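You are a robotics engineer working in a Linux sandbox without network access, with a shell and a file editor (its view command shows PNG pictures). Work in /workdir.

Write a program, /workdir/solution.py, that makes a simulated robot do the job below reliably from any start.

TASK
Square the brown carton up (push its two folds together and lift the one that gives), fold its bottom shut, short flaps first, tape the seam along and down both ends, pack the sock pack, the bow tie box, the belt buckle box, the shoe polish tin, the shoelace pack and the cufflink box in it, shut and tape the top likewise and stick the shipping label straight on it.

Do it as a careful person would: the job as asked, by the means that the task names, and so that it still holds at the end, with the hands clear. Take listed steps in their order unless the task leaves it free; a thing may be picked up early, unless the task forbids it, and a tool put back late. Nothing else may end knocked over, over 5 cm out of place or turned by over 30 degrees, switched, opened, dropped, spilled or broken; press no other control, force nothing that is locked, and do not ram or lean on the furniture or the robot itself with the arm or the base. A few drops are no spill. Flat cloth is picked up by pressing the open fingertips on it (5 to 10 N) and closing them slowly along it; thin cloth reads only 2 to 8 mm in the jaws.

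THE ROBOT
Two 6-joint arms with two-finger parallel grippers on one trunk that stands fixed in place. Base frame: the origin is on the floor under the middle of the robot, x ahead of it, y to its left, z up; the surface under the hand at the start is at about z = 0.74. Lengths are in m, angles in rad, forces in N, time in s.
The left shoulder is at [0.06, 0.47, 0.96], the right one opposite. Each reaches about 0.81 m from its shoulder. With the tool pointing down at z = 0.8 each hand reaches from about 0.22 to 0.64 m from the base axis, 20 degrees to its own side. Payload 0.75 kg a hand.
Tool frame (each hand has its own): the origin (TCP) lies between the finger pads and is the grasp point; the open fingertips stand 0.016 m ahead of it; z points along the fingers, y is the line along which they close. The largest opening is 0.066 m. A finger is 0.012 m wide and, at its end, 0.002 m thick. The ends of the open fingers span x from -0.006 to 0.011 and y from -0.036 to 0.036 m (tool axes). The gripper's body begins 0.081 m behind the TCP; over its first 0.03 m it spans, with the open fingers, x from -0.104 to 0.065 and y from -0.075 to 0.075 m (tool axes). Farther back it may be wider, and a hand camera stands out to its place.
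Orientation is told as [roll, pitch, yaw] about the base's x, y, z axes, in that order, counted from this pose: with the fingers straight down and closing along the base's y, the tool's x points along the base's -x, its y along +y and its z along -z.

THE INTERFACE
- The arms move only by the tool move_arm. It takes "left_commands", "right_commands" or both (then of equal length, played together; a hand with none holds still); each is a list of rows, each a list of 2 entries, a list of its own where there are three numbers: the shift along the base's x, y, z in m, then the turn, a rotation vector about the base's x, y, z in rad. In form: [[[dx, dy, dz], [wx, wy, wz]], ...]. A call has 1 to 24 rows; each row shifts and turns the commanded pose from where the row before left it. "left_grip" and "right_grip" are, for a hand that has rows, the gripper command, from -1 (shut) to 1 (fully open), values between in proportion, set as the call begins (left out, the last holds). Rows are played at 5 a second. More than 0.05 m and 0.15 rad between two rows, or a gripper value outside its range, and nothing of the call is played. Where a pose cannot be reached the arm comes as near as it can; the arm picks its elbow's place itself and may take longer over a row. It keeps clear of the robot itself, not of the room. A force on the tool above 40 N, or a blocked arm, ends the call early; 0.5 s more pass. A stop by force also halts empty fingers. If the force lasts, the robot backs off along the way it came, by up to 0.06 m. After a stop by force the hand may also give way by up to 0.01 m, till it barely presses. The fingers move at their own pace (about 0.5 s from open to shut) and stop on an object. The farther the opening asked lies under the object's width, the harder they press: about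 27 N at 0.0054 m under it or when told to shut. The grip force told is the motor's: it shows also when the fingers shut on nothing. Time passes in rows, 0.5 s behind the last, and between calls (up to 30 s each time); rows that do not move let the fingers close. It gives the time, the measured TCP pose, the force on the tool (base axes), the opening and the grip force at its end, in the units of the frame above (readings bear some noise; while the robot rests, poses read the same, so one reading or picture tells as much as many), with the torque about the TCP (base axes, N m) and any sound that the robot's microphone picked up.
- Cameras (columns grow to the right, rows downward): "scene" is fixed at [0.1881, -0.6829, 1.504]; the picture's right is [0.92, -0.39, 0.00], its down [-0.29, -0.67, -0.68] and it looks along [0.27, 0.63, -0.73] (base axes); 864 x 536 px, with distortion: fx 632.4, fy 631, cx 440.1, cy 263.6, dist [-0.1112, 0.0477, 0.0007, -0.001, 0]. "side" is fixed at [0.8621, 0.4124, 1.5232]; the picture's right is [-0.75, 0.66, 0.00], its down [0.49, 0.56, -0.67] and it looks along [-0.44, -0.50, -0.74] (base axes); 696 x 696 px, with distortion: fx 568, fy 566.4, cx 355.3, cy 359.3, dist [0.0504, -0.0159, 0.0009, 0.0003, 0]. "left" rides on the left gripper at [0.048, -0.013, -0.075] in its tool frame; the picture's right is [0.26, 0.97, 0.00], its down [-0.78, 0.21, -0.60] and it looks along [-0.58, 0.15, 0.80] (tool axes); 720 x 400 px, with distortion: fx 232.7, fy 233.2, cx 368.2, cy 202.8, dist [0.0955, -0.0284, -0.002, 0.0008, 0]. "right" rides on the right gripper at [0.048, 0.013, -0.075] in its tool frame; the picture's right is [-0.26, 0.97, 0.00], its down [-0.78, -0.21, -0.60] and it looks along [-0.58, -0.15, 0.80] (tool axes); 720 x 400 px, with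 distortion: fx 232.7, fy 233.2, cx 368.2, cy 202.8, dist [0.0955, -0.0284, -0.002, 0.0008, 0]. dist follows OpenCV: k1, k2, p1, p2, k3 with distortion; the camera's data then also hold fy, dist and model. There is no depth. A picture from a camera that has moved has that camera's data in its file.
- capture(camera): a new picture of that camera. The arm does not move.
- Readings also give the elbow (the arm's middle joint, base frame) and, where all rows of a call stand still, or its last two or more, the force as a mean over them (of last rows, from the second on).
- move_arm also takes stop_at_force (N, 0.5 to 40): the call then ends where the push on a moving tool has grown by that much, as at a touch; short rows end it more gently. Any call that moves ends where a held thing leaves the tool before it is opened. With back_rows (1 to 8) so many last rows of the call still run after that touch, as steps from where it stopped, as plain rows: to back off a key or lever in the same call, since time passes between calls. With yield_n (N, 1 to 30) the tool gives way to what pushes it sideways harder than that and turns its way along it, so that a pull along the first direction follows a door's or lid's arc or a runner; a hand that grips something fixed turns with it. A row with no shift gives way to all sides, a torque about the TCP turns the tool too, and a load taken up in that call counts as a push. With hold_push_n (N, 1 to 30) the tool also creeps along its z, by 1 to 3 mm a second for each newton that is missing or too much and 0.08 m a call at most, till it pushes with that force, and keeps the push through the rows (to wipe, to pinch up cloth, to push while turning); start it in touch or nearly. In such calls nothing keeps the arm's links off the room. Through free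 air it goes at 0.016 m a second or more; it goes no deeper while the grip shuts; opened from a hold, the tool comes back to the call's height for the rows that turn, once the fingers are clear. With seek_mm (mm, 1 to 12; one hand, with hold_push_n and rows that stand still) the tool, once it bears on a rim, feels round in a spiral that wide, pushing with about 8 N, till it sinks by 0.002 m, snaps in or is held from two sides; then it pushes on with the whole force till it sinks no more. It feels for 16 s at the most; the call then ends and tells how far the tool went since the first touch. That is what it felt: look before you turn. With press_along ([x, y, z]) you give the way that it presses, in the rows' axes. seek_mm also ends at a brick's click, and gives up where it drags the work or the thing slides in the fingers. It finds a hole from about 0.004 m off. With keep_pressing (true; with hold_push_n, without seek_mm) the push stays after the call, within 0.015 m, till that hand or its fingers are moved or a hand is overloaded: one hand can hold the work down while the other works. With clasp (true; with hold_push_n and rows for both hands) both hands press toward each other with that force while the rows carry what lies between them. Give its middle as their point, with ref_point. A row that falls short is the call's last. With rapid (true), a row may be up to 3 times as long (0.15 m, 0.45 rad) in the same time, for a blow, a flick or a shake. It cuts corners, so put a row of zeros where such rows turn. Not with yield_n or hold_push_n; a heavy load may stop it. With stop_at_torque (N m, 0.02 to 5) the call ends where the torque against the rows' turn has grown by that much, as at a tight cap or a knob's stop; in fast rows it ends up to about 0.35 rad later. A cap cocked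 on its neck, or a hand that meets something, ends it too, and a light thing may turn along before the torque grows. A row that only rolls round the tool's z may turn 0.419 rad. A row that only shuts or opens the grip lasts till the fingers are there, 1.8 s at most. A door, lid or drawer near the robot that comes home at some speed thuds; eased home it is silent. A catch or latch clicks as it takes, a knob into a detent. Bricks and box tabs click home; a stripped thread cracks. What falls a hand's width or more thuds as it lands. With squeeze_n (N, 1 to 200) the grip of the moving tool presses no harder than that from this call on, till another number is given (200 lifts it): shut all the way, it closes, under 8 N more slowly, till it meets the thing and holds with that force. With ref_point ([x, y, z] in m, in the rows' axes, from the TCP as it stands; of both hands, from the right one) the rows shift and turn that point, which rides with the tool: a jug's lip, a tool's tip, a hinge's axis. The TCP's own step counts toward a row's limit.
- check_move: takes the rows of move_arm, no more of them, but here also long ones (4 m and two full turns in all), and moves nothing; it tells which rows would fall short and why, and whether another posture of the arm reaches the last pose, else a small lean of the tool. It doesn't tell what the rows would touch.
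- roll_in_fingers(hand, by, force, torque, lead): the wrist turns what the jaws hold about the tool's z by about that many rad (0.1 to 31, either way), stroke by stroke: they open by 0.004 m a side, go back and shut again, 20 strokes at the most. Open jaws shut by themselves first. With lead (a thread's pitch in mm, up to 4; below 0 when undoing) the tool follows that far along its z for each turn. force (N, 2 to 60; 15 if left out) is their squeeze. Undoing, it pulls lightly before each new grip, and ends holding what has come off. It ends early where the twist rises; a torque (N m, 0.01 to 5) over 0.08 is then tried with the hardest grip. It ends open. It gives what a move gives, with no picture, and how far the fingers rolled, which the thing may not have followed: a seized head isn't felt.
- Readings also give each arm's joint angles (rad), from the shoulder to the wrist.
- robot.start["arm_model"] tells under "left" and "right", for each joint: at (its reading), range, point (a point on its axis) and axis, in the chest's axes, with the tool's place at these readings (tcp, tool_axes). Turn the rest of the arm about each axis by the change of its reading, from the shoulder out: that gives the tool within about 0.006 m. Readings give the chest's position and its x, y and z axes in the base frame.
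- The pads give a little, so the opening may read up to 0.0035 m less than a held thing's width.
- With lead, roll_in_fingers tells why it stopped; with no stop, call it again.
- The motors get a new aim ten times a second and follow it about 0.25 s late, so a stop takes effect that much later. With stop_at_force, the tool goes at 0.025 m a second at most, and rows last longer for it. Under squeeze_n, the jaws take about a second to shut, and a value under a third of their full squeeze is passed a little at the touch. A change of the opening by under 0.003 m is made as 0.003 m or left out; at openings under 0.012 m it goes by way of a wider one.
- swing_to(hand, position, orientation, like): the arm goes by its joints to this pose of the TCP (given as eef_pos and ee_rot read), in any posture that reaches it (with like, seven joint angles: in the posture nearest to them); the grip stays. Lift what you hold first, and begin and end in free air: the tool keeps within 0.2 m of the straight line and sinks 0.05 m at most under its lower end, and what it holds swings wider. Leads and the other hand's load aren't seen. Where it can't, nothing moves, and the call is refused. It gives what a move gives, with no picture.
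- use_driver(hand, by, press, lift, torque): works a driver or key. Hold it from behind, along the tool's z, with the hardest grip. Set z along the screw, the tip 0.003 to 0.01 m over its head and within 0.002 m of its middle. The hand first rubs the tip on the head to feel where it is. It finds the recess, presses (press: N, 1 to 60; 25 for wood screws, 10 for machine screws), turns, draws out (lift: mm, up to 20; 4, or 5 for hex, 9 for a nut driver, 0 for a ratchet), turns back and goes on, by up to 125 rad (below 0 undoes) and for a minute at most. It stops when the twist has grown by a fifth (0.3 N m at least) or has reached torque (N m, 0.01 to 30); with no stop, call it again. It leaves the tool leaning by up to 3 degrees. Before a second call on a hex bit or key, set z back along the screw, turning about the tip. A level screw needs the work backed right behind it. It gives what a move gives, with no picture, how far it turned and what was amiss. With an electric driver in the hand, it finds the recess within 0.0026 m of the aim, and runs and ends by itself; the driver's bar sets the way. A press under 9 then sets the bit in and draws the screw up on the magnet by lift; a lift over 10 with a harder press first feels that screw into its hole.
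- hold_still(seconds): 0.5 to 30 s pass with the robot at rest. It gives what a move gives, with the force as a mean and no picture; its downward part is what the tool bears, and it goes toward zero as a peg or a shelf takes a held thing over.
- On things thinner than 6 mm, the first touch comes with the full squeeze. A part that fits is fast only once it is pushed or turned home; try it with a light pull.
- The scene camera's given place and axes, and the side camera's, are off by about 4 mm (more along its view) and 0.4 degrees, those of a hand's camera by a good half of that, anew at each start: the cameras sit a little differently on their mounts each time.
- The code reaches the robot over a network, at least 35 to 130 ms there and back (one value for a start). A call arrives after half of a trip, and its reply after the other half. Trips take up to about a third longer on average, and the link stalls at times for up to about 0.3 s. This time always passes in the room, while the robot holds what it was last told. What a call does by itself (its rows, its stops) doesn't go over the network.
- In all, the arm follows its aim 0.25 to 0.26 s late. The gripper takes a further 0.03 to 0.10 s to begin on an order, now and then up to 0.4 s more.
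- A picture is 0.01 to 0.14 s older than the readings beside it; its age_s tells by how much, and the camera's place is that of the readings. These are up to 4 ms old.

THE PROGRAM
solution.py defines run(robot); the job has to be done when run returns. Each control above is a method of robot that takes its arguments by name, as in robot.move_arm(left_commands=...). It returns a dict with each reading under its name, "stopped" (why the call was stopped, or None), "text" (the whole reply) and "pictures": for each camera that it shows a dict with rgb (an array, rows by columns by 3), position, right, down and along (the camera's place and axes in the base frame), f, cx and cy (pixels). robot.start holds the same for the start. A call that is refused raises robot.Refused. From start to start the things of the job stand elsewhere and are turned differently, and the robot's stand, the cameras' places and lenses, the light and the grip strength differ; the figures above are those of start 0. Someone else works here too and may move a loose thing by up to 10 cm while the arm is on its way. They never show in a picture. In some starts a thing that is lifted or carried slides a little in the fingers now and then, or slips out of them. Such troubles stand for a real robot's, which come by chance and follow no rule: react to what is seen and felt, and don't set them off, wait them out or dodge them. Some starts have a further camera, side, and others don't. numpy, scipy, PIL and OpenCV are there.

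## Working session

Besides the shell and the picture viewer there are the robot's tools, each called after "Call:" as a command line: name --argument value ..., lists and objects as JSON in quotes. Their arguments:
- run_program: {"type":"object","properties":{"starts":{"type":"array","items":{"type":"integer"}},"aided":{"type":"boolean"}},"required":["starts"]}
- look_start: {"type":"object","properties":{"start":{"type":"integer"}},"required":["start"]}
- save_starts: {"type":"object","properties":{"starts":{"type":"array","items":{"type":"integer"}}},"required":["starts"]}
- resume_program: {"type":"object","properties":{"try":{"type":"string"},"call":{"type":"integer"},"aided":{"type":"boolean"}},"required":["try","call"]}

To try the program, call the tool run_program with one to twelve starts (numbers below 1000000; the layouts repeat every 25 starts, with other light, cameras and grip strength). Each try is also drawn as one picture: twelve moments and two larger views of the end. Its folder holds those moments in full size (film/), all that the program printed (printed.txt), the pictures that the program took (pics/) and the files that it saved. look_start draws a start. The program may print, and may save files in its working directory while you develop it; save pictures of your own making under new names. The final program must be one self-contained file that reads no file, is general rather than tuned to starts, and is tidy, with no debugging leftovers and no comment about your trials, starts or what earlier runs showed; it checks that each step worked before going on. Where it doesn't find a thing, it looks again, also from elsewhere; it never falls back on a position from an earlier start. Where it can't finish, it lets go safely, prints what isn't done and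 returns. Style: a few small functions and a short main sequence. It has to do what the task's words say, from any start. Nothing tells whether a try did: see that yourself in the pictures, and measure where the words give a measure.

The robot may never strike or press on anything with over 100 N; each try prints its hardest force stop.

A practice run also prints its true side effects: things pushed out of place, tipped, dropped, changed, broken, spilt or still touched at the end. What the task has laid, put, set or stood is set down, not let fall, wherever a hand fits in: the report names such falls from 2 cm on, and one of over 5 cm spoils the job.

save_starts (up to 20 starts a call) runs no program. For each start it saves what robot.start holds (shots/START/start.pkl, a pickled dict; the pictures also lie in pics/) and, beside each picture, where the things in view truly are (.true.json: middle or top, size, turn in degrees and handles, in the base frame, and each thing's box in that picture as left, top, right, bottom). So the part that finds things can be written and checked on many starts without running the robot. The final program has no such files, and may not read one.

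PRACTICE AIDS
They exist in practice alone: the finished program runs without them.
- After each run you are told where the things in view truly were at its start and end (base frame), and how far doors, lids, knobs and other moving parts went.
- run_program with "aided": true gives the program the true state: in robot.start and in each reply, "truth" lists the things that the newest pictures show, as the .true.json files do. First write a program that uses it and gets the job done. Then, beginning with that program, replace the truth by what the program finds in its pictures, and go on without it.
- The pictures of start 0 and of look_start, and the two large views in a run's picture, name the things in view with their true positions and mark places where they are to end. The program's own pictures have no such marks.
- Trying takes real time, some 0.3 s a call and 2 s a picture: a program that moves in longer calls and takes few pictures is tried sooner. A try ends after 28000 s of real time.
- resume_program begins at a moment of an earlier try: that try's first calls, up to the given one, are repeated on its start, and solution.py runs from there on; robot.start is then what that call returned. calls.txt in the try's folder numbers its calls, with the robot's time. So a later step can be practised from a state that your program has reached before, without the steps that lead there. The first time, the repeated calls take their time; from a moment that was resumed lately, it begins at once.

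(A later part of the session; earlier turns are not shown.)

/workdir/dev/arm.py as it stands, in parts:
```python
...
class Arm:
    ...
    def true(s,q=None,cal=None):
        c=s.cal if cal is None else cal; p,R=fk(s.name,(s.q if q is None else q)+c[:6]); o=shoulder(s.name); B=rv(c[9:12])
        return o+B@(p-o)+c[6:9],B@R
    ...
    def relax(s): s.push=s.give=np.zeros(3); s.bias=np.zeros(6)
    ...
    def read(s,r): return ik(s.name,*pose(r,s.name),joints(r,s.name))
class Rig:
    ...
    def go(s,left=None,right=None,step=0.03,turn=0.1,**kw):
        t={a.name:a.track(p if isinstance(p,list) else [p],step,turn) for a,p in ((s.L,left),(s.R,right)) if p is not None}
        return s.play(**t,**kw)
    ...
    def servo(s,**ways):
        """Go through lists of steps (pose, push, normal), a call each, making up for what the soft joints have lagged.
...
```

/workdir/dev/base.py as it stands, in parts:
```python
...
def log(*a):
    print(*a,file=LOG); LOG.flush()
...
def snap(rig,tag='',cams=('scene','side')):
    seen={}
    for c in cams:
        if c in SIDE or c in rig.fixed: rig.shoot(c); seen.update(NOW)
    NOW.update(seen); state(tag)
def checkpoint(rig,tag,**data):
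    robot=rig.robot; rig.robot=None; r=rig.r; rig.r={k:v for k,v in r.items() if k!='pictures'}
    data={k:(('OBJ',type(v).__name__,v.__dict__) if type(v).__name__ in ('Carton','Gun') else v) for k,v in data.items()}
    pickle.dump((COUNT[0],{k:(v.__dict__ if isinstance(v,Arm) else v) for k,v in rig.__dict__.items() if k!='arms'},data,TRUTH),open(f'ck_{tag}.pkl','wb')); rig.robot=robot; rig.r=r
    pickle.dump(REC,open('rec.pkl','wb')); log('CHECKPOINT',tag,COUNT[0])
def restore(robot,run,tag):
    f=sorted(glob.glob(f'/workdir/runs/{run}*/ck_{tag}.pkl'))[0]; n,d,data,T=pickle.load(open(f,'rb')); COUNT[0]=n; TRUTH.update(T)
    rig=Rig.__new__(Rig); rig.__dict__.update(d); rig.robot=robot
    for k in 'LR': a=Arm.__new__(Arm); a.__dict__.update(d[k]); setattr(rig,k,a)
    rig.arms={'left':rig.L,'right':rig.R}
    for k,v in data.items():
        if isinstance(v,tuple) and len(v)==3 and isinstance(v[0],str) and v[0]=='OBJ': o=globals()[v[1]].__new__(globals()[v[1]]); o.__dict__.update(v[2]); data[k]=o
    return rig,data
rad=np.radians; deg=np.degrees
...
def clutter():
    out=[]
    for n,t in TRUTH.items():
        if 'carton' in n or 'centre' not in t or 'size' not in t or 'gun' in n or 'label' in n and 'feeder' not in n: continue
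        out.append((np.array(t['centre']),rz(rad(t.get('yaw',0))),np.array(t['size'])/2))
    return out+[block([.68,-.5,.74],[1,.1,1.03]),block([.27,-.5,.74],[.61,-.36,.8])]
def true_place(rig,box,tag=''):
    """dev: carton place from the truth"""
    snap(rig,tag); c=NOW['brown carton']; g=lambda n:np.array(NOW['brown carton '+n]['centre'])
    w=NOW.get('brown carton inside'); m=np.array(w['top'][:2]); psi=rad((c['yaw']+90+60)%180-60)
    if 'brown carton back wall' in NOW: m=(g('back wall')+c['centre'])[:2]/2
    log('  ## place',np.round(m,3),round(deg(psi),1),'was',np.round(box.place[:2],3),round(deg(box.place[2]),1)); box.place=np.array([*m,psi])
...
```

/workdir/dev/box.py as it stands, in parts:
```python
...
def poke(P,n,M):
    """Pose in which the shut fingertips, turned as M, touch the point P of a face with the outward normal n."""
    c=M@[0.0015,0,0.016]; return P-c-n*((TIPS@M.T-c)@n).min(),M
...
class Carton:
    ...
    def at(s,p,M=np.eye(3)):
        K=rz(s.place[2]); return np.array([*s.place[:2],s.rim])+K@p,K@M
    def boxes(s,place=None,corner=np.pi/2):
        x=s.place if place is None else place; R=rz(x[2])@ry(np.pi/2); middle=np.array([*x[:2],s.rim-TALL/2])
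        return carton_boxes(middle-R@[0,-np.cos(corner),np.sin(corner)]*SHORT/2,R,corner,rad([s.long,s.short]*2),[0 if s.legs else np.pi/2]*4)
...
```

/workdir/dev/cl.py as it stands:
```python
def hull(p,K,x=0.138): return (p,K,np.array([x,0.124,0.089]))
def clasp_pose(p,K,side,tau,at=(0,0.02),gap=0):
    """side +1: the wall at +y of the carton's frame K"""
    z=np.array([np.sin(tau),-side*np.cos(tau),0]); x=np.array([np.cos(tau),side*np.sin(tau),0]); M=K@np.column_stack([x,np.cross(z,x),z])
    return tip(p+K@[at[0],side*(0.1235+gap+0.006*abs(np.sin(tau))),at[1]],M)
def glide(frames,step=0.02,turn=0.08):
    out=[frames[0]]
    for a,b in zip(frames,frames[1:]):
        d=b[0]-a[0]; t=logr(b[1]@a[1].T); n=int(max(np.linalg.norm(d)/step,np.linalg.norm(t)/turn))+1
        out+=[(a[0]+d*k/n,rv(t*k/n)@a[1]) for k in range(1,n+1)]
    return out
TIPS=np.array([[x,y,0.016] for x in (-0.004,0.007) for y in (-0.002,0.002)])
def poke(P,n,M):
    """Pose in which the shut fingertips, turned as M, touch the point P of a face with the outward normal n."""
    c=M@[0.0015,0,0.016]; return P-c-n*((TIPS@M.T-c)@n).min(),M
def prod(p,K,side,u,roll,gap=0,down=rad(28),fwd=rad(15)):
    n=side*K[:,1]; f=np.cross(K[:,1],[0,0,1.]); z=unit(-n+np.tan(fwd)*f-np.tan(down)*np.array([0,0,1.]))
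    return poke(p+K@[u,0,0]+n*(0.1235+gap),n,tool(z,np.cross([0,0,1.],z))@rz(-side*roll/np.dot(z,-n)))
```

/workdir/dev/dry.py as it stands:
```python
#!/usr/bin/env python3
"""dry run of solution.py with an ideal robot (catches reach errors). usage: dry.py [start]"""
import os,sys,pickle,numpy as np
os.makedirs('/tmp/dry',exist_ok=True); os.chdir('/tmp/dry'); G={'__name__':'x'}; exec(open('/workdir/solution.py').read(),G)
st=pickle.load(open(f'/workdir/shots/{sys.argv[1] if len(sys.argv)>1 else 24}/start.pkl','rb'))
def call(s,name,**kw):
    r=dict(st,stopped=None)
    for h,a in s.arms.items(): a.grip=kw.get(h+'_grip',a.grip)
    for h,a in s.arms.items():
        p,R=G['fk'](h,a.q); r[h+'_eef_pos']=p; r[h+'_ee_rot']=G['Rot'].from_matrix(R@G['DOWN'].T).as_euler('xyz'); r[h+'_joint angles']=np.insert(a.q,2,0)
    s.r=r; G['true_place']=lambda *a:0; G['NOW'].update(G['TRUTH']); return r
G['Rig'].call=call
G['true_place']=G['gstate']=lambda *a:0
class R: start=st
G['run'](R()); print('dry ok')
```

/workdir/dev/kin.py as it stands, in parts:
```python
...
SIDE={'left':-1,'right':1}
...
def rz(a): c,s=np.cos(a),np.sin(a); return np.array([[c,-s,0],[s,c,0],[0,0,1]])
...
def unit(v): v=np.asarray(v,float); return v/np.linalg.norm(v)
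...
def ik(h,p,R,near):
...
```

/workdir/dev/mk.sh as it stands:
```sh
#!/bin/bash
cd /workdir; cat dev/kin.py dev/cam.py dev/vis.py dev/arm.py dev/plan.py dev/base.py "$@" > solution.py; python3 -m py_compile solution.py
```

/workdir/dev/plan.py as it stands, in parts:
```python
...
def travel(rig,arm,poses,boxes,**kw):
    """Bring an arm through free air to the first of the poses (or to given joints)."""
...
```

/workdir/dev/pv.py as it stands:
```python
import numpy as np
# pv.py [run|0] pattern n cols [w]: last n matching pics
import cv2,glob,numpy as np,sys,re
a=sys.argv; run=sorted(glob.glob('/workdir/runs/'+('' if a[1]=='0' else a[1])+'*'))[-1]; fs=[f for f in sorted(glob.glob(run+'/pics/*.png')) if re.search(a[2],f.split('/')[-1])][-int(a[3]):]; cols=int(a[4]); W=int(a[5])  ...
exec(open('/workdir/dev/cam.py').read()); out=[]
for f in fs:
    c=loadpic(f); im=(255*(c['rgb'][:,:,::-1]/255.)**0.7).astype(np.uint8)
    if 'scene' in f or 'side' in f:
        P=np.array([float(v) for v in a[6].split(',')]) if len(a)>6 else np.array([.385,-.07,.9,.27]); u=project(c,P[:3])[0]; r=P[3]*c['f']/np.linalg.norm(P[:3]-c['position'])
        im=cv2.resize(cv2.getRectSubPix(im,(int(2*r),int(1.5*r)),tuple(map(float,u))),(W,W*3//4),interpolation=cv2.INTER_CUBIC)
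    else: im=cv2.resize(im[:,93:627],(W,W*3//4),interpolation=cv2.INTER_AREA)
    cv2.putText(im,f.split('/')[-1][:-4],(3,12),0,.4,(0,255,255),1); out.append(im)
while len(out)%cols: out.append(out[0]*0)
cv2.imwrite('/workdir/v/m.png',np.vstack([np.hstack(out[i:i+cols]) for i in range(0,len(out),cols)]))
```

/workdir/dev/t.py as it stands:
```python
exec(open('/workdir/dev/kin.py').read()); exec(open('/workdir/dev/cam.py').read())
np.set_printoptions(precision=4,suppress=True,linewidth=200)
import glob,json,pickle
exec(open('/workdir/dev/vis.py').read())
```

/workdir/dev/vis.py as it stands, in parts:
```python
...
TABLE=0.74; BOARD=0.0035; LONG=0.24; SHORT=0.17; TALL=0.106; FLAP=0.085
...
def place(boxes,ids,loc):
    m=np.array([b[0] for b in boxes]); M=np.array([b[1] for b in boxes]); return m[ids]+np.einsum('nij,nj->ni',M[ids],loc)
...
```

View /workdir/v/m.png

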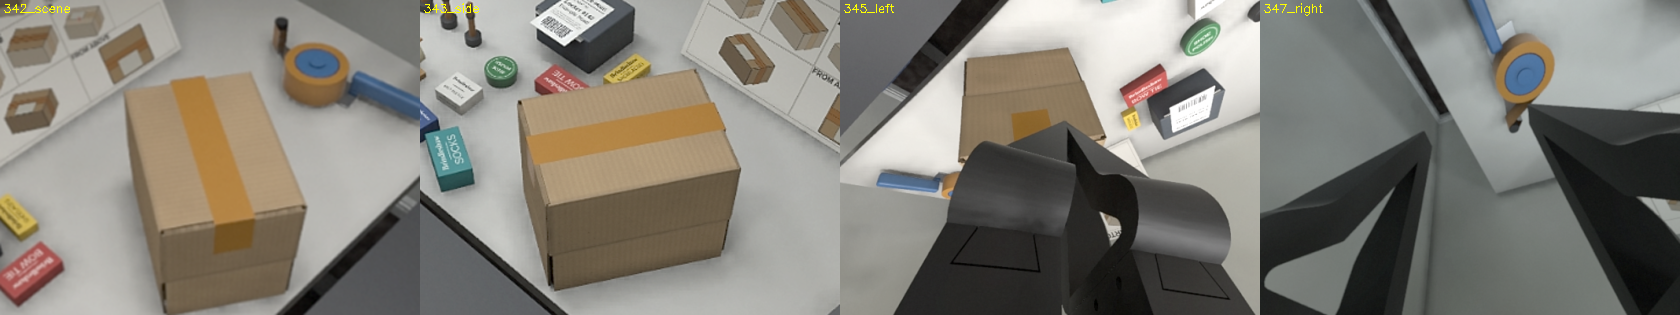

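```bash
cd /workdir; cat > dev/flip.py <<'E'
LYING=np.array([0.43,-0.08,rad(10)])
def clasp_pose(hand,middle,turn,gap=0):
    """Pose and push of a shut hand whose tip presses on an end wall, on the line through the middle."""
    K=rz(turn); n=-SIDE[hand]*Y; z=unit([0.45,-n[1],-0.7]); x=unit(z*(z@n)-n)
    return poke(middle+K@n*(LONG/2+BOARD+gap),K@n,K@np.column_stack([x,np.cross(z,x),z])),-K@n
def lay_down(rig,box,obstacles):
    """Lift the carton between two fingertips near one long wall, so that it swings on to the other, and set it down."""
    start=np.append(box.at(np.array([-0.068,0,-0.06]))[0],box.place[2]); ahead=rz(LYING[2])@X
    arc=[np.append([*LYING[:2],TABLE]+ahead*(0.2*np.sin(a)-0.135)+Z*0.2*np.cos(a),LYING[2]) for a in rad([19,25,31,37,41])]
    high=arc[0]+[-0.02,0,0.03,0]; lifted=start+[0,0,0.05,0]
    way=[*np.linspace(start,lifted,4),*np.linspace(lifted,high,7)[1:],*arc]
    step=lambda h,w,gap=0,force=0:(lambda P,push:(P,push*force,push))(*clasp_pose(h,w[:3],w[3],gap))
    for h,a in rig.arms.items(): travel(rig,a,[step(h,start,0.035)[0]]+[step(h,w)[0] for w in way],box.boxes()+obstacles,**{h+'_grip':-1})
    rig.servo(**{h:[step(h,start,gap)[:2] for gap in (0.02,0.008,0.004)] for h in SIDE})
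    for force in (2,4,6): rig.servo(left=[step('left',start,0,force)[:2]],right=[step('right',start,0,force)])
    snap(rig,'clasp',['side'])
    for part in (way[1:4],way[4:7],way[7:10],way[10:12],way[12:]):
        rig.servo(left=[step('left',w,0,6)[:2] for w in part],right=[step('right',w,0,6) for w in part]); snap(rig,'way',['side'])
    rig.L.relax(); rig.R.relax(); rig.go(**{h:step(h,way[-1],0.035)[0] for h in SIDE},step=0.01); snap(rig,'lying')
E
cat > dev/f3.py <<'E'
def run(robot):
    rig,d=restore(robot,'055','taped'); box=d['box']; L,R=rig.L,rig.R
    lay_down(rig,box,clutter()); checkpoint(rig,'lying')
E
dev/mk.sh dev/box.py dev/gun.py dev/flip.py dev/f3.py && python3 dev/dry.py
```

```text
dry ok
```

Call:
resume_program --try "055_start24" --call 297 --aided true

```text
start 24: the program ran to its end; ended at 452 s after 36 calls; force stops 1, the hardest at 40 N; side effects: prize carton back bottom is still touched; picture: runs/056_start24/film.png
truly, at the start (base frame, m): brown carton middle [0.43, -0.035, 0.742], turned -90.0 degrees; sock pack middle [0.289, 0.184, 0.759], turned 62.0 degrees; brown carton inside top [0.383, -0.035, 0.828], turned -90.0 degrees; bow tie box middle [0.507, 0.162, 0.753], turned 92.0 degrees; belt buckle box middle [0.39, 0.277, 0.752], turned -87.0 degrees; shoe polish tin middle [0.467, 0.264, 0.751], turned 97.0 degrees; shoelace pack middle [0.601, 0.116, 0.75], turned -1.0 degrees; cufflink box middle [0.305, 0.275, 0.755], turned -95.0 degrees; shipping label middle [0.59, 0.225, 0.815], turned -90.0 degrees; small sail middle [0.355, 0.381, 0.779], turned -90.0 degrees; small sail middle [0.355, 0.436, 0.779], turned -90.0 degrees; topmast middle [0.49, 0.355, 0.783], turned -70.0 degrees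; brown carton front bottom flap middle [0.334, -0.035, 0.742], turned to 0.0 degrees (shut 90.0, open 0.0); brown carton back bottom flap middle [0.334, -0.205, 0.752], turned to 0.0 degrees (shut 90.0, open 0.0); brown carton left bottom flap middle [0.338, 0.0, 0.749], turned to 0.0 degrees (shut 90.0, open 0.0); brown carton back wall middle [0.43, -0.205, 0.752], turned to 178.0 degrees (shut 90.0, open 0.0)
truly, at the end (base frame, m): brown carton middle [0.352, -0.088, 0.888], turned -50.0 degrees; sock pack middle [0.289, 0.184, 0.759], turned 62.0 degrees; brown carton inside top [0.416, -0.029, 0.934], turned -50.0 degrees; bow tie box middle [0.507, 0.163, 0.753], turned 92.0 degrees; belt buckle box middle [0.39, 0.277, 0.752], turned -87.0 degrees; shoe polish tin middle [0.467, 0.264, 0.751], turned 97.0 degrees; shoelace pack middle [0.603, 0.117, 0.75], turned -2.0 degrees; cufflink box middle [0.305, 0.275, 0.755], turned -95.0 degrees; shipping label middle [0.59, 0.225, 0.815], turned -90.0 degrees; brown carton left bottom flap middle [0.366, 0.031, 0.924], turned to 96.6 degrees (shut 90.0, open 0.0); brown carton left wall middle [0.34, 0.061, 0.877], turned to 90.0 degrees (shut 90.0, open 0.0); brown carton back bottom flap middle [0.449, 0.0, 0.939], turned to 90.6 degrees (shut 90.0, open 0.0); brown carton back wall middle [0.485, 0.024, 0.885], turned to 90.0 degrees (shut 90.0, open 0.0); brown carton front bottom flap middle [0.383, -0.056, 0.94], turned to 90.5 degrees (shut 90.0, open 0.0); brown carton right wall middle [0.496, -0.125, 0.897], turned to 90.0 degrees (shut 90.0, open 0.0); brown carton right top flap middle [0.499, -0.131, 0.805], turned to 1.4 degrees (shut 90.0, open 0.0)
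truly, parts that move: brown carton front bottom flap turns from 90 (shut) to 0 (open) degrees: 0 at the start, 0 to 90.7 on the way, 90.5 at the end; brown carton back bottom flap turns from 90 (shut) to 0 (open) degrees: 0 at the start, 0 to 90.7 on the way, 90.6 at the end; brown carton left bottom flap turns from 90 (shut) to 0 (open) degrees: 0 at the start, 0 to 97.1 on the way, 96.6 at the end; brown carton back wall turns from 90 (shut) to 0 (open) degrees: 178 at the start, 89.9 to 178 on the way, 90 at the end; brown carton left wall turns from 90 (shut) to 0 (open) degrees: 90 at the start, 90 to 90.1 on the way, 90 at the end; brown carton left top flap turns from 90 (shut) to 0 (open) degrees: 0 at the start, 0 to 0 on the way, 0 at the end; brown carton right bottom flap turns from 90 (shut) to 0 (open) degrees: 96.8 at the start, 95.2 to 96.8 on the way, 95.5 at the end; brown carton right wall turns from 90 (shut) to 0 (open) degrees: 90 at the start, 90 to 90 on the way, 90 at the end
```

```bash
cd /workdir; dev/ls | sed 's/| wall.*//' | cut -c1-600; python3 dev/pv.py 0 'side' 7 4 420 .4,-.07,.87,.3
```

```text
298 le[-8 1 -3]f[-2. -1.4 3.1]; 299 le[-2 4 -3]f[7.5 -7.8 -4.8]; 300 le[-2 2 0]f[579.1 -951.8 -225.4]; 301 le[0 2 -1]f[-0.1 2.8 -1.4]; 302 le[3 2 2]f[0.3 -2.9 -5.1]; 303 re[-3 -5 5]f[6.5 2.3 -5.9]; 304 re[-2 1 4]f[5.3 2.6 -5.4]; 305 le[3 2 3]f[-1.1 1. -0.4]; 305 re[-3 0 1]f[1.8 0.9 -2.4]; 306 le[0 0 1]f[-1.2 2.1 -2.1]; 306 re[0 -2 0]f[5.3 4. -5.8]; 307 le[0 0 0]f[-2.6 5.9 -0.7]; 307 re[0 0 0]f[2. 1.8 -3.8]; 308 le[-2 0 -2]f[0.4 3. -3.4]; 308 re[1 -2 1]f[-3.5 1.1 -2.]; 309 le[-3 -1 -2]f[2.9 0.9 -2.2]; 309 re[-1 -1 2]f[-9.3 -0.8 0.2]; 310 le[-3 -2 0]f[6.1 -3. -1.9]; 310 re[0 -1 4]f[-8.5 2.4 -3.4
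 ## 311 clasp ([0.34,-0.137,0.879],-33.0,90) 
312 le[0 1 0]f[6.2 -4.4 -1.5]; 312 re[1 0 -3]f[-3.6 5.4 -6.2]; 313 le[0 1 -1]f[7.8 -9. -1.9]; 313 re[0 1 -3]f[-5.9 3.6 -4.]; 314 le[1 2 0]f[7.5 -8.4 -2.]; 314 re[0 0 -1]f[-5.4 4. -3.7]; 
 ## 315 way ([0.341,-0.138,0.879],-33.0,90) 
316 le[5 0 4]f[3.8 -4. -3.8]; 316 re[-8 7 0]f[-3.6 1.7 -3.6]; 317 le[3 0 2]f[1.5 -2.1 -2.7]; 317 re[-11 5 -1]f[-1.8 3.3 -4.2]; 318 le[0 -2 0]f[-0.8 1.4 -3.2]; 318 re[-13 9 0]f[4.6 6.9 -8.8]; 
 ## 319 way ([0.316,-0.113,0.879],-49.0,90) 
320 le[-2 -2 2]f[1.1 -3. -4.9]; 320 re[-13 8 1]f[4.4 5.3 -7.5]; 321 le[-3 -3 0]f[1.2 -2.9 0.6]; 321 re[-2 1 0]f[3.9 4.9 -8.]; 322 le[-3 -3 4]f[7.9 -14.5 -3.2]; 322 re[1 -2 0]f[5.7 8. -9.7]; 
 ## 323 way ([0.316,-0.113,0.879],-49.0,90) 
324 le[-2 -2 7]f[1.3 -2.4 -6.8]; 324 re[1 1 -2]f[-3.4 -2.9 -3.1]; 325 le[-3 -9 14]f[-5.1 10.2 -9.5]; 325 re[0 2 0]f[-2. -2.2 -4.4]; 
 ## 326 way ([0.319,-0.113,0.879],-49.0,90) 
327 le[0 -10 22]f[-0.9 4.9 -16.4]; 327 re[-1 0 0]f[4.2 4.7 -9.4]; 328 le[1 -10 32]f[-5.3 10. -26.3]; 328 re[0 0 2]f[8.9 8.7 -10.1]; 329 le[-2 -18 45]f[-4.4 12.4 -29.5]; 329 re[1 0 1]f[3.8 4.8 -11.1]; 
 !! ['stopped in row 2 (left hand): the force on the tool passed its limit at 40 N (the readings are from after the stop); the commanded pose is now the measured one']
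 ## 330 way ([0.362,-0.112,0.882],-47.0,91) 
331 le[1 -12 43]f[8.2 -6.6 -22.9]; 331 re[1 0 9]f[9.6 6.7 -13.2]; 
 ## 333 lying ([0.352,-0.088,0.888],-50.0,91) 
CHECKPOINT lying 333
```

View /workdir/v/m.png

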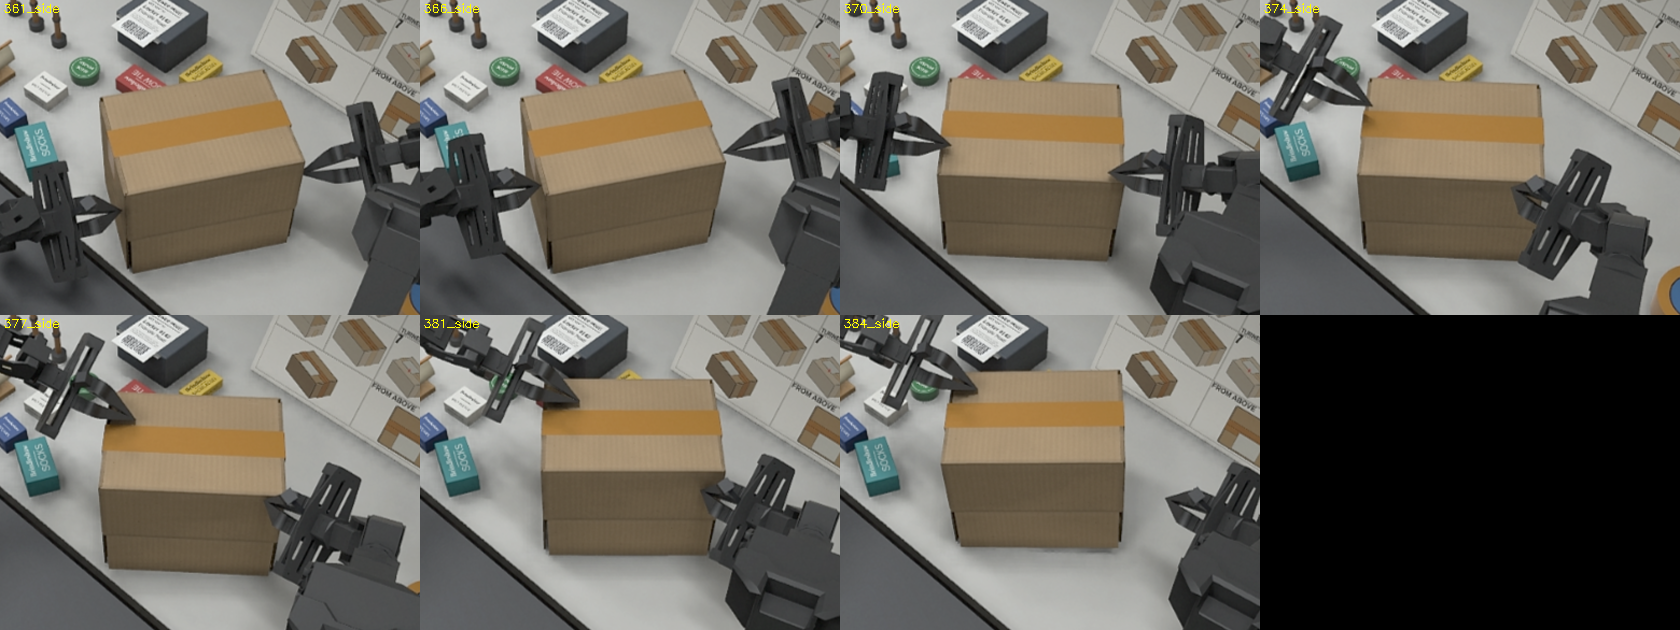

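```bash
cd /workdir; cat > dev/a19.py <<'E'
import sys
exec(open('/workdir/dev/o.py').read())
run=sorted(glob.glob('/workdir/runs/'+sys.argv[1]+'*'))[0]; n,d,data,T=pickle.load(open(glob.glob(run+'/ck_*.pkl')[0],'rb')); rec=pickle.load(open(run+'/rec.pkl','rb'))
A={}
for k,h in (('L','left'),('R','right')): a=Arm.__new__(Arm); a.__dict__.update(d[k]); A[h]=a
K=rz(rad(57)); c=np.array([.389,-.064,.9335])
for n,name,e in rec:
    if not int(sys.argv[2])<=n<=int(sys.argv[3]): continue
    out=[]
    for h,a in A.items():
        q,way,bias,sent,rd,load,F,M=e[h]; p,R=a.true(rd); tip=(p+R@[.0015,0,.016]-c)@K; ps,Rs=a.true(ik(h,*sent,q)); cmd=(ps+Rs@[.0015,0,.016]-c)@K
        out+=[h[0],np.round(tip*1000),'cmd',np.round((cmd-tip)*1000),'F',np.round(np.array(F)@K),'bias',np.round(bias*1000).astype(int)]
    print(n,*out)
E
python3 dev/a19.py 056 305 317 | sed 's/  */ /g; s/\. / /g'
```

```text
305 l [-65 146 -59.] cmd [-4 -4 9.] F [10 7 2.] bias [0 0 0 0 0 0] r [ -69 -145 -61.] cmd [ 5 0 19.] F [ 10 -10 -4.] bias [0 0 0 0 0 0]
306 l [-68 135 -60.] cmd [-4 -5 10.] F [10 6 2.] bias [ 4 6 -5 2 0 5] r [ -70 -136 -61.] cmd [ 6 2 18.] F [11 -9 -4.] bias [ 0 2 -6 -2 -3 2]
307 l [-68 131 -61.] cmd [-4 -4 10.] F [11 7 2.] bias [ 4 9 -9 7 0 7] r [ -68 -131 -62.] cmd [ 5 2 18.] F [10 -8 -5.] bias [ 2 1 -4 -2 -9 1]
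308 l [-69 129 -63.] cmd [ 0 -10 13.] F [10 10 2.] bias [ 4 11 -13 11 -4 7] r [ -68 -129 -61.] cmd [ 7 9 17.] F [ 10 -13 -4.] bias [ 2 1 -6 -4 -7 1]
309 l [-70 129 -63.] cmd [ 6 -15 15.] F [ 8 12 1.] bias [ 0 9 -16 15 -3 0] r [ -69 -129 -60.] cmd [ 9 13 15.] F [-1 -3 -3.] bias [ 4 8 -16 -7 2 7]
310 l [-71 128 -62.] cmd [ 12 -19 16.] F [11 15 2.] bias [ -3 7 -15 13 -3 -3] r [ -69 -129 -57.] cmd [ 9 21 9.] F [-3 -6 2.] bias [ 5 16 -16 -9 7 10]
312 l [-67 127 -45.] cmd [ 11 -17 28.] F [-0 7 -4.] bias [-7 4 -8 7 -1 -3] r [ -67 -130 -48.] cmd [10 20 18.] F [-1 -6 -5.] bias [ 6 23 -16 -9 5 10]
313 l [-67 127 -29.] cmd [ 10 -17 30.] F [ 2 9 -6.] bias [-7 4 -8 3 1 1] r [ -67 -130 -31.] cmd [ 9 20 20.] F [ 1 -8 -5.] bias [ 6 13 -6 -9 -2 -1]
314 l [-66 127 -11.] cmd [ 9 -17 29.] F [ 2 8 -5.] bias [-7 3 -6 -2 5 3] r [ -68 -130 -12.] cmd [ 9 21 20.] F [ 1 -8 -5.] bias [ 6 7 -2 -9 -2 -1]
316 l [-45 125 -1.] cmd [ 7 -8 19.] F [-10 -4 -3.] bias [ -5 6 -11 -2 5 -2] r [ -81 -114 -5.] cmd [ 3 8 13.] F [ 7 -10 -2.] bias [ 6 5 0 -8 -2 -3]
317 l [-25 128 3.] cmd [ 2 -4 17.] F [-10 -6 -2.] bias [ 2 8 -9 7 3 -6] r [-97 -94 -0.] cmd [ 5 6 13.] F [ 6 -8 -2.] bias [ 6 -4 14 -4 -14 0]
```

```bash
cd /workdir; cat dev/e11.py dev/e12.py; ls runs/032*/ | head -20; ls runs/02[89]*/*.py runs/03[012]*/*.py 2>/dev/null; grep -E "##|!!" runs/032*/log.txt | cut -c1-120 | head -30
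```

```text
def run(robot):
    rig,d=restore(robot,'027','tube'); L,R=rig.L,rig.R; p=np.array([0.430,-0.048,0.8285]); K=rz(rad(2)); obs=clutter()+[hull(p,K)]; u=-0.025
    goal=np.array([0.41,-0.08,0.878]); way=[]
    for f in np.linspace(0,1,19):
        a=f*np.pi/2; c=p+(goal-p)*f; c[2]=TABLE+0.0885*np.cos(a)+0.138*np.sin(a)+0.012*min(f*10,(1-f)*10,1); way.append((c,rz(rad(2)*(1-f))@ry(a),a))
    H=lambda w,s,gap=0:prod(w[0],w[1],s,u,w[2],gap)
    for a,s in((R,-1),(L,1)):
        travel(rig,a,[H(way[0],s,0.03)]+[H(w,s) for w in way],obs,**{a.name+'_grip':-1})
    rig.go(left=H(way[0],1,0.008),right=H(way[0],-1,0.008),step=0.01); rig.settle(L,R)
    L.push=K@[0,-10,0]; R.push=-L.push; rig.go(left=H(way[0],1),right=H(way[0],-1),step=0.002); snap(rig,'clasp')
    for part in (way[1:5],way[5:11],way[11:17],way[17:]):
        rig.go(left=[H(w,1) for w in part],right=[H(w,-1) for w in part],step=1,turn=1); snap(rig,deg(part[-1][2]))
    L.push=R.push=np.zeros(3); rig.go(left=H(way[-1],1,0.03),right=H(way[-1],-1,0.03),step=0.005); snap(rig,'free'); checkpoint(rig,'stand')
def run(robot):
    rig,d=restore(robot,'006','cal'); L,R=rig.L,rig.R; Z=np.array([0,0,1.]); obs=clutter()
    Lp=lambda z:tip([0.43,0.04,z],rx(-0.4)@DOWN)
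    travel(rig,L,[Lp(0.8),Lp(0.75)],obs,left_grip=-1); rig.go(left=Lp(0.752),step=0.015); L.push=np.array([0,0,-25.]); rig.go(left=[Lp(0.748)]*3)
    first=True
    for name,M,grip in (('vert',DOWN,-1),('ty+',ry(0.45)@DOWN,-1),('ty-',ry(-0.45)@DOWN,-1),('tx',rx(0.3)@DOWN,-1),('open',DOWN,1),('open ty-',ry(-0.45)@DOWN,1)):
        M=rz(0.6)@M; P=lambda s,h:poke(np.array([0.42,-0.22,0.7535+h])+rz(0.6)@[0,s,0],Z,M)
        if first: travel(rig,R,[P(0,0.03),P(0,0)],obs,right_grip=grip)
        first=False; rig.go(right=P(0,0.012),right_grip=grip); out=[]
        for N in (0,14):
            h=0.012*(N==0); R.push=-N*Z; rig.go(right=P(0,h),step=0.004); F=[]
            for s in (0.025,-0.025,0.025):
                rig.go(right=P(s,h),step=0.008); F.append(np.append(rz(-0.6)@rig.r['right_force'],1000*(rz(-0.6)@(rig.at(R)[0]-R.true()[0]))[1]))
            out.append(np.round([F[2][1]-F[1][1],(F[2][2]+F[1][2])/2,F[2][3]-F[1][3]],1))
        R.push=0*Z; rig.go(right=P(0,0.015)); log('MU',name,*out)
    snap(rig)
calls.txt
film
film.png
log.txt
pics
printed.txt
solution.py
runs/028_start24/solution.py
runs/029_start24/solution.py
runs/030_start24/solution.py
runs/031_start24/solution.py
runs/032_start24/solution.py
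   !! ['stopped in row 3 (left hand): the force on the tool passed its limit at 40 N (the readings are from after the st
  ## 102  None inside [0.422, -0.071, 0.829] | wall 2 2 | bot 0.1 0 0.4 -0.1 | top . 0 . . | gun None
```

```bash
cd /workdir; grep -E "MU" runs/032*/log.txt; for r in 028 029 030 031; do echo == $r; sed -n '/^def run/,$p' runs/${r}_start24/solution.py | cut -c1-260; grep -E "##|!!" runs/$r*/log.txt | cut -c1-110; done
```

```text
MU vert [-2.7 -0.2  1.5] [-17.   17.4 -45.6]
MU ty+ [-1.6 -0.3  0.2] [-14.6  12.2 -43.1]
MU ty- [-4.3 -0.8  1.6] [-16.3  17.8 -44.6]
MU tx [-4.9 -1.4  0.1] [-18.7  13.8 -46.3]
MU open [-1.1 -0.8  1. ] [-15.3  17.7 -39.3]
MU open ty- [-2.3 -1.7 -1.3] [-14.6  15.2 -32.6]
== 028
def run(robot):
    rig,d=restore(robot,'027','tube'); L,R=rig.L,rig.R; p=np.array([0.428,-0.048,0.8285]); K=rz(rad(2)); tau=rad(27); obs=clutter()+[hull(p,K)]
    goal=np.array([0.41,-0.08,0.878]); K1=ry(np.pi/2)
    way=glide([(p,K),(p+[0,0,0.05],K),(np.array([.42,-.06,.925]),K@ry(0.6)),(np.array([.41,-.08,.925]),K@ry(1.2)),(goal+[0,0,0.02],K1),(goal,K1)])
    for a,s in((R,-1),(L,1)):
        travel(rig,a,[clasp_pose(p,K,s,tau,gap=0.03)]+[clasp_pose(*w,s,tau) for w in way],obs,**{a.name+'_grip':1})
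    rig.go(left=clasp_pose(p,K,1,tau,gap=0.008),right=clasp_pose(p,K,-1,tau,gap=0.008),step=0.01); rig.settle(L,R)
    L.push=K@[0,-10,0]; R.push=-L.push; rig.go(left=clasp_pose(p,K,1,tau),right=clasp_pose(p,K,-1,tau),step=0.002); snap(rig,'clasp')
    for part in (way[1:5],way[5:17],way[17:]):
        rig.go(left=[clasp_pose(*w,1,tau) for w in part],right=[clasp_pose(*w,-1,tau) for w in part],step=1,turn=1); snap(rig,'way')
    L.push=R.push=np.zeros(3); rig.go(left=clasp_pose(goal,K1,1,tau,gap=0.03),right=clasp_pose(goal,K1,-1,tau,gap=0.03),step=0.005); snap(rig,'free'); checkpoint(rig,'stand')
  ## 80 clasp ([0.432, -0.048, 0.743], -87.0, 0) inside None | wall 89.7 89.7 | bot . -0 0 0 | top . 0 . 0 | g
  ## 83 way ([0.419, -0.048, 0.796], -88.0, 5) inside [0.379, -0.049, 0.886] | wall 90.2 90.2 | bot . -0 0 0 |
  ## 86 way ([0.334, 0.002, 0.742], -101.0, 0) inside [0.288, 0.011, 0.828] | wall 73.2 73.2 | bot . 0 0.1 . |
  ## 89 way ([0.334, 0.039, 0.742], -98.0, 0) inside None | wall 50.3 50.3 | bot . 0 0.1 . | top . 0.1 1.4 -1.
  ## 92 free ([0.334, 0.04, 0.742], -97.0, 0) inside None | wall 51.9 51.9 | bot . 0 . . | top . 0.1 1.3 -1.4 
== 029
def run(robot):
    rig,d=restore(robot,'027','tube'); L,R=rig.L,rig.R; p=np.array([0.430,-0.048,0.8285]); K=rz(rad(2)); obs=clutter()+[hull(p,K)]; u=-0.025
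    goal=np.array([0.41,-0.08,0.878]); way=[]
    for f in np.linspace(0,1,19):
        a=f*np.pi/2; c=p+(goal-p)*f; c[2]=TABLE+0.0885*np.cos(a)+0.138*np.sin(a)+0.012*min(f*10,(1-f)*10,1); way.append((c,rz(rad(2)*(1-f))@ry(a),a))
    H=lambda w,s,gap=0:prod(w[0],w[1],s,u,w[2],gap)
    for a,s in((R,-1),(L,1)):
        travel(rig,a,[H(way[0],s,0.03)]+[H(w,s) for w in way],obs,**{a.name+'_grip':-1})
    rig.go(left=H(way[0],1,0.008),right=H(way[0],-1,0.008),step=0.01); rig.settle(L,R)
    L.push=K@[0,-10,0]; R.push=-L.push; rig.go(left=H(way[0],1),right=H(way[0],-1),step=0.002); snap(rig,'clasp')
    for part in (way[1:5],way[5:11],way[11:17],way[17:]):
        rig.go(left=[H(w,1) for w in part],right=[H(w,-1) for w in part],step=1,turn=1); snap(rig,deg(part[-1][2]))
    L.push=R.push=np.zeros(3); rig.go(left=H(way[-1],1,0.03),right=H(way[-1],-1,0.03),step=0.005); snap(rig,'free'); checkpoint(rig,'stand')
  ## 79 clasp ([0.428, -0.052, 0.742], -88.0, 0) inside None | wall 93.5 93.5 | bot . -0 0 0 | top . 0 . 0 | g
  ## 82 20.0 ([0.427, -0.054, 0.742], -88.0, 0) inside None | wall 90.4 90.4 | bot . -0 0 0 | top . 0 . 0 | gu
  ## 85 50.0 ([0.427, -0.054, 0.742], -88.0, 0) inside None | wall 88.1 88.1 | bot . -0 0 0 | top . 0 . 0 | gu
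  ## 88 80.0 ([0.427, -0.054, 0.742], -88.0, 0) inside None | wall 88.1 88.1 | bot . -0 0 0 | top . 0 . 0 | gu
  ## 91 90.0 ([0.427, -0.054, 0.742], -88.0, 0) inside None | wall 86.5 86.5 | bot . -0 0 0 | top . 0 . 0 | gu
  ## 94 free ([0.428, -0.053, 0.742], -89.0, 0) inside None | wall 102.1 102.1 | bot . -0 0 0 | top . 0 0 . | 
== 030
def run(robot):
    rig,d=restore(robot,'027','tube'); L,R=rig.L,rig.R; p=np.array([0.430,-0.048,0.8285]); K=rz(rad(2)); obs=clutter()+[hull(p,K)]
    first=True
    for down,fwd,roll,F,grip in ((28,15,0,10,-1),(28,15,0,20,-1),(28,0,0,10,-1),(10,0,0,10,-1),(28,0,0,10,-0.8),(10,20,0,10,-1)):
        H=lambda s,gap=0,z=0:up(prod(p,K,s,0,rad(roll),gap,rad(down),rad(fwd)),z)
        if first:
            for a,s in((R,-1),(L,1)): travel(rig,a,[H(s,0.03),H(s)],obs,**{a.name+'_grip':-1})
        first=False
        rig.go(left=H(1,0.008),right=H(-1,0.008),step=0.01,left_grip=grip,right_grip=grip); rig.settle(L,R)
        L.push=K@[0,-F,0]; R.push=-L.push; rig.go(left=H(1),right=H(-1),step=0.002)
        rig.go(left=H(1,0,0.02),right=H(-1,0,0.02),step=0.004); snap(rig,(down,fwd,F,grip),['side']); rig.call('hold_still',seconds=3); snap(rig,'3s',['side'])
        rig.go(left=H(1),right=H(-1),step=0.005); L.push=R.push=np.zeros(3); rig.go(left=H(1,0.01),right=H(-1,0.01),step=0.005)
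   !! ["left hand out of reach, approached as far as the arm can: row 15 (row 15: the arm can't take that pose
  ## 81 (28, 15, 10, -1) ([0.427, -0.043, 0.742], -88.0, 0) inside None | wall 96.3 96.3 | bot . . 0 0 | top .
  ## 83 3s ([0.427, -0.043, 0.742], -88.0, 0) inside None | wall 96.3 96.3 | bot . . 0 0 | top . 0 0 0 | gun N
   !! ['left hand out of reach, approached as far as the arm can: row 1 (row 1: joint 4 at its end (1 is at th
  ## 92 (28, 15, 20, -1) ([0.425, -0.026, 0.742], -89.0, 0) inside None | wall 97.5 97.5 | bot . -0 0 0 | top 
  ## 94 3s ([0.425, -0.026, 0.742], -89.0, 0) inside None | wall 97.5 97.5 | bot . -0 0 0 | top . 0 . 0 | gun 
   !! ['left hand out of reach, approached as far as the arm can: row 1 (row 1: joint 4 at its end (1 is at th
   !! ['left hand out of reach, approached as far as the arm can: row 1 (row 1: joint 4 at its end (1 is at th
  ## 103 (28, 0, 10, -1) ([0.425, -0.025, 0.742], -89.0, 0) inside None | wall 93.6 93.6 | bot . . 0 0 | top .
  ## 105 3s ([0.425, -0.025, 0.742], -89.0, 0) inside None | wall 93.6 93.6 | bot . . 0 0 | top . 0 0 0 | gun 
   !! ['left hand out of reach, approached as far as the arm can: row 2 (row 2: joint 4 at its end (1 is at th
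  ## 114 (10, 0, 10, -1) ([0.425, -0.025, 0.742], -89.0, 0) inside None | wall 93.6 93.6 | bot . . 0 0 | top .
  ## 116 3s ([0.425, -0.025, 0.742], -89.0, 0) inside None | wall 93.6 93.6 | bot . . 0 0 | top . 0 . 0 | gun 
  ## 125 (28, 0, 10, -0.8) ([0.425, -0.025, 0.742], -89.0, 0) inside None | wall 93.6 93.6 | bot . . 0 0 | top
  ## 127 3s ([0.425, -0.025, 0.742], -89.0, 0) inside None | wall 93.6 93.6 | bot . . 0 0 | top . 0 . 0 | gun 
  ## 136 (10, 20, 10, -1) ([0.425, -0.025, 0.742], -89.0, 0) inside None | wall 93.6 . | bot . . 0 0 | top . 0
  ## 138 3s ([0.425, -0.025, 0.742], -89.0, 0) inside None | wall 93.6 . | bot . . 0 0 | top . 0 . 0 | gun Non
== 031
def run(robot):
    rig,d=restore(robot,'027','tube'); L,R=rig.L,rig.R; p=np.array([0.430,-0.048,0.8285]); K=rz(rad(2)); obs=clutter()+[hull(p,K)]
    first=True
    for down,fwd,roll,F,grip in ((28,15,0,10,-1),(28,15,0,20,-1),(28,0,0,10,-1),(10,0,0,10,-1),(28,0,0,10,-0.8),(10,20,0,10,-1)):
        H=lambda s,gap=0,z=0:up(prod(p,K,s,0,rad(roll),gap,rad(down),rad(fwd)),z)
        if first:
            for a,s in((R,-1),(L,1)): travel(rig,a,[H(s,0.03),H(s)],obs,**{a.name+'_grip':-1})
        first=False
        rig.go(left=H(1,0.008),right=H(-1,0.008),step=0.01,left_grip=grip,right_grip=grip); rig.settle(L,R)
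        L.push=K@[0,-F,0]; R.push=-L.push; rig.go(left=H(1),right=H(-1),step=0.002)
        rig.go(left=H(1,0,0.02),right=H(-1,0,0.02),step=0.004); snap(rig,(down,fwd,F,grip),['side']); rig.call('hold_still',seconds=3); snap(rig,'3s',['side'])
        rig.go(left=H(1),right=H(-1),step=0.005); L.push=R.push=np.zeros(3); rig.go(left=H(1,0.01),right=H(-1,0.01),step=0.005)
  ## 86 (28, 15, 10, -1) ([0.423, -0.073, 0.773], -85.0, 15) inside [0.378, -0.099, 0.857] | wall 123.3 123.3 
  ## 88 3s ([0.423, -0.073, 0.773], -85.0, 15) inside [0.378, -0.099, 0.857] | wall 123.4 123.4 | bot . -0 . 0
  ## 97 (28, 15, 20, -1) ([0.419, -0.076, 0.788], -84.0, 23) inside [0.375, -0.114, 0.868] | wall 135 135 | bo
  ## 99 3s ([0.419, -0.075, 0.787], -84.0, 23) inside [0.375, -0.113, 0.868] | wall 135 135 | bot . -0 . 0 | t
  ## 107 (28, 0, 10, -1) ([0.432, -0.076, 0.775], -86.0, 16) inside [0.387, -0.104, 0.859] | wall 126.7 126.7 
  ## 109 3s ([0.432, -0.076, 0.775], -86.0, 16) inside [0.387, -0.104, 0.859] | wall 126.7 126.7 | bot . -0 . 
  ## 118 (10, 0, 10, -1) ([0.438, -0.037, 0.753], -86.0, 1) inside None | wall 83.2 83.2 | bot . -0 0 0 | top 
  ## 120 3s ([0.438, -0.037, 0.753], -86.0, 1) inside None | wall 83.2 83.2 | bot . -0 0 0 | top . 0 . 0 | gun
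  ## 127 (28, 0, 10, -0.8) ([0.433, -0.013, 0.77], -89.0, 14) inside None | wall 53.9 53.9 | bot . -0 0 0 | to
  ## 129 3s ([0.433, -0.013, 0.77], -89.0, 14) inside None | wall 53.8 53.8 | bot . -0 0 0 | top . 0 . 0 | gun
  ## 138 (10, 20, 10, -1) ([0.438, -0.034, 0.746], -89.0, 0) inside None | wall 82.6 82.6 | bot . -0 0 0 | top
  ## 140 3s ([0.438, -0.034, 0.746], -89.0, 0) inside None | wall 82.6 82.6 | bot . -0 0 0 | top . 0 . 0 | gun
```

```bash
cd /workdir; cat > dev/e18.py <<'E'
def run(robot):
    rig,d=restore(robot,'055','taped'); box=d['box']; L,R=rig.L,rig.R; true_place(rig,box)
    for lean,roll,grip,F in ((30,0,-1,6),(38,0,-1,6),(48,0,-1,12),(30,90,-1,6),(48,90,-1,6),(48,0,-0.7,6),(48,180,-1,6)):
        K=rz(box.place[2]); mid=box.at(np.array([-0.06,0,-0.06]))[0]
        def H(h,gap=0,dz=0,f=0):
            n=-SIDE[h]*Y; t=unit([0.8,0,-0.6] if h=='right' else [0.2,0,-1]); z=-n*np.cos(rad(lean))+t*np.sin(rad(lean)); x=unit(z*(z@n)-n)
            return poke(mid+Z*dz+K@n*(LONG/2+BOARD+gap),K@n,K@np.column_stack([x,np.cross(z,x),z])@rz(rad(roll)*SIDE[h])),-K@n*f
        try:
            for h,a in rig.arms.items(): travel(rig,a,[H(h,0.03)[0],H(h)[0],H(h,0,0.02)[0]],box.boxes(),**{h+'_grip':grip})
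        except Unreachable as e: log('## no',lean,roll,e); continue
        rig.servo(**{h:[H(h,g) for g in (0.015,0.006)] for h in SIDE})
        for a in (L,R): a.push=H(a.name,f=F)[1]
        rig.go(**{h:H(h)[0] for h in SIDE},step=0.002); rig.go(**{h:H(h,0,0.025)[0] for h in SIDE},step=0.006); snap(rig,(lean,roll,grip,F),['side'])
        rig.go(**{h:H(h)[0] for h in SIDE},step=0.006); L.relax(); R.relax(); rig.go(**{h:H(h,0.03)[0] for h in SIDE},step=0.006); true_place(rig,box)
E
dev/mk.sh dev/box.py dev/gun.py dev/e18.py && python3 dev/dry.py; grep '## no' /tmp/dry/log.txt
```

```text
dry ok
```

Call:
resume_program --try "055_start24" --call 297 --aided true

```text
start 24: the program ran to its end; ended at 551 s after 104 calls; force stops 0; side effects: none; picture: runs/057_start24/film.png
truly, at the start (base frame, m): brown carton middle [0.43, -0.035, 0.742], turned -90.0 degrees; sock pack middle [0.289, 0.184, 0.759], turned 62.0 degrees; brown carton inside top [0.383, -0.035, 0.828], turned -90.0 degrees; bow tie box middle [0.507, 0.162, 0.753], turned 92.0 degrees; belt buckle box middle [0.39, 0.277, 0.752], turned -87.0 degrees; shoe polish tin middle [0.467, 0.264, 0.751], turned 97.0 degrees; shoelace pack middle [0.601, 0.116, 0.75], turned -1.0 degrees; cufflink box middle [0.305, 0.275, 0.755], turned -95.0 degrees; shipping label middle [0.59, 0.225, 0.815], turned -90.0 degrees; small sail middle [0.355, 0.381, 0.779], turned -90.0 degrees; small sail middle [0.355, 0.436, 0.779], turned -90.0 degrees; topmast middle [0.49, 0.355, 0.783], turned -70.0 degrees; brown carton front bottom flap middle [0.334, -0.035, 0.742], turned to 0.0 degrees (shut 90.0, open 0.0); brown carton back bottom flap middle [0.334, -0.205, 0.752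], turned to 0.0 degrees (shut 90.0, open 0.0); brown carton left bottom flap middle [0.338, 0.0, 0.749], turned to 0.0 degrees (shut 90.0, open 0.0); brown carton back wall middle [0.43, -0.205, 0.752], turned to 178.0 degrees (shut 90.0, open 0.0)
truly, at the end (base frame, m): brown carton middle [0.312, -0.125, 0.879], turned -39.0 degrees; sock pack middle [0.289, 0.184, 0.759], turned 62.0 degrees; brown carton inside top [0.367, -0.058, 0.926], turned -39.0 degrees; bow tie box middle [0.507, 0.163, 0.753], turned 92.0 degrees; belt buckle box middle [0.39, 0.277, 0.752], turned -87.0 degrees; shoe polish tin middle [0.467, 0.264, 0.751], turned 97.0 degrees; shoelace pack middle [0.603, 0.117, 0.75], turned -2.0 degrees; cufflink box middle [0.305, 0.275, 0.755], turned -95.0 degrees; shipping label middle [0.59, 0.225, 0.815], turned -90.0 degrees; brown carton left wall middle [0.272, 0.02, 0.879], turned to 90.0 degrees (shut 90.0, open 0.0); brown carton right wall middle [0.461, -0.134, 0.879], turned to 90.0 degrees (shut 90.0, open 0.0); brown carton left bottom flap middle [0.306, -0.007, 0.923], turned to 96.6 degrees (shut 90.0, open 0.0); brown carton right bottom flap middle [0.428, -0.107, 0.926], turned to 93.5 degrees (shut 90.0, open 0.0); brown carton left top flap middle [0.272, 0.02, 0.787], turned to 0.0 degrees (shut 90.0, open 0.0); brown carton right top flap middle [0.461, -0.134, 0.787], turned to 0.0 degrees (shut 90.0, open 0.0); brown carton front bottom flap middle [0.339, -0.091, 0.932], turned to 90.5 degrees (shut 90.0, open 0.0)
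truly, parts that move: brown carton front bottom flap turns from 90 (shut) to 0 (open) degrees: 0 at the start, 0 to 90.6 on the way, 90.5 at the end; brown carton back bottom flap turns from 90 (shut) to 0 (open) degrees: 0 at the start, 0 to 90.7 on the way, 90.7 at the end; brown carton left bottom flap turns from 90 (shut) to 0 (open) degrees: 0 at the start, 0 to 97 on the way, 96.6 at the end; brown carton back wall turns from 90 (shut) to 0 (open) degrees: 178 at the start, 90 to 178 on the way, 90 at the end; brown carton left wall turns from 90 (shut) to 0 (open) degrees: 90 at the start, 90 to 90 on the way, 90 at the end; brown carton back top flap turns from 90 (shut) to 0 (open) degrees: 2.3 at the start, 2.3 to 2.3 on the way, 2.3 at the end; brown carton left top flap turns from 90 (shut) to 0 (open) degrees: 0 at the start, 0 to 0 on the way, 0 at the end; brown carton front top flap turns from 90 (shut) to 0 (open) degrees: -0.4 at the start, -0.4 to -0.2 on the way, -0.2 at the end
```

```bash
cd /workdir; dev/ls '## [0-9]+ \(|!!|## no|place' | sed 's/| wall.*//' | cut -c1-200
```

```text
 ## place [0.389 -0.064] 57.0 was [0.389 -0.064] 57.0
 ## 310 (30,0,-1,6) ([0.339,-0.136,0.879],-33.0,90) 
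 ## place [0.386 -0.064] 57.0 was [0.389 -0.064] 57.0
 ## 323 (38,0,-1,6) ([0.337,-0.136,0.879],-34.0,90) 
 ## place [0.384 -0.064] 56.0 was [0.386 -0.064] 57.0
 ## 337 (48,0,-1,12) ([0.334,-0.135,0.879],-34.0,90) 
 ## place [0.379 -0.063] 54.0 was [0.384 -0.064] 56.0
 ## 352 (30,90,-1,6) ([0.326,-0.131,0.879],-36.0,90) 
 ## place [0.376 -0.061] 54.0 was [0.379 -0.063] 54.0
 ## 367 (48,90,-1,6) ([0.325,-0.129,0.909],-36.0,100) 
 ## place [0.373 -0.059] 53.0 was [0.376 -0.061] 54.0
 ## 382 (48,0,-0.7,6) ([0.319,-0.128,0.879],-37.0,90) 
 ## place [0.37 -0.058] 52.0 was [0.373 -0.059] 53.0
 ## 397 (48,180,-1,6) ([0.315,-0.126,0.879],-38.0,90) 
 ## place [0.367 -0.058] 51.0 was [0.37 -0.058] 52.0
```

```bash
cd /workdir; sed -i 's/for lean,roll,grip,F in (.*):$/for lean,roll,grip,F in ((48,90,-1,6),(40,90,-1,6),(55,90,-1,6),(48,60,-1,6),(48,120,-1,6),(48,-90,-1,6),(48,90,0,6),(30,90,0,6),(20,90,-1,10),(20,0,-1,10),(48,90,-1,3),(48,45,-1,6)):/; s/; snap(rig,(lean,roll,grip,F),\[.side.\])/; snap(rig,(lean,roll,grip,F),["side"]); rig.call("hold_still",seconds=4); snap(rig,"(later)",["side"])/' dev/e18.py; dev/mk.sh dev/box.py dev/gun.py dev/e18.py && python3 dev/dry.py; grep '## no' /tmp/dry/log.txt
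```

```text
dry ok
```

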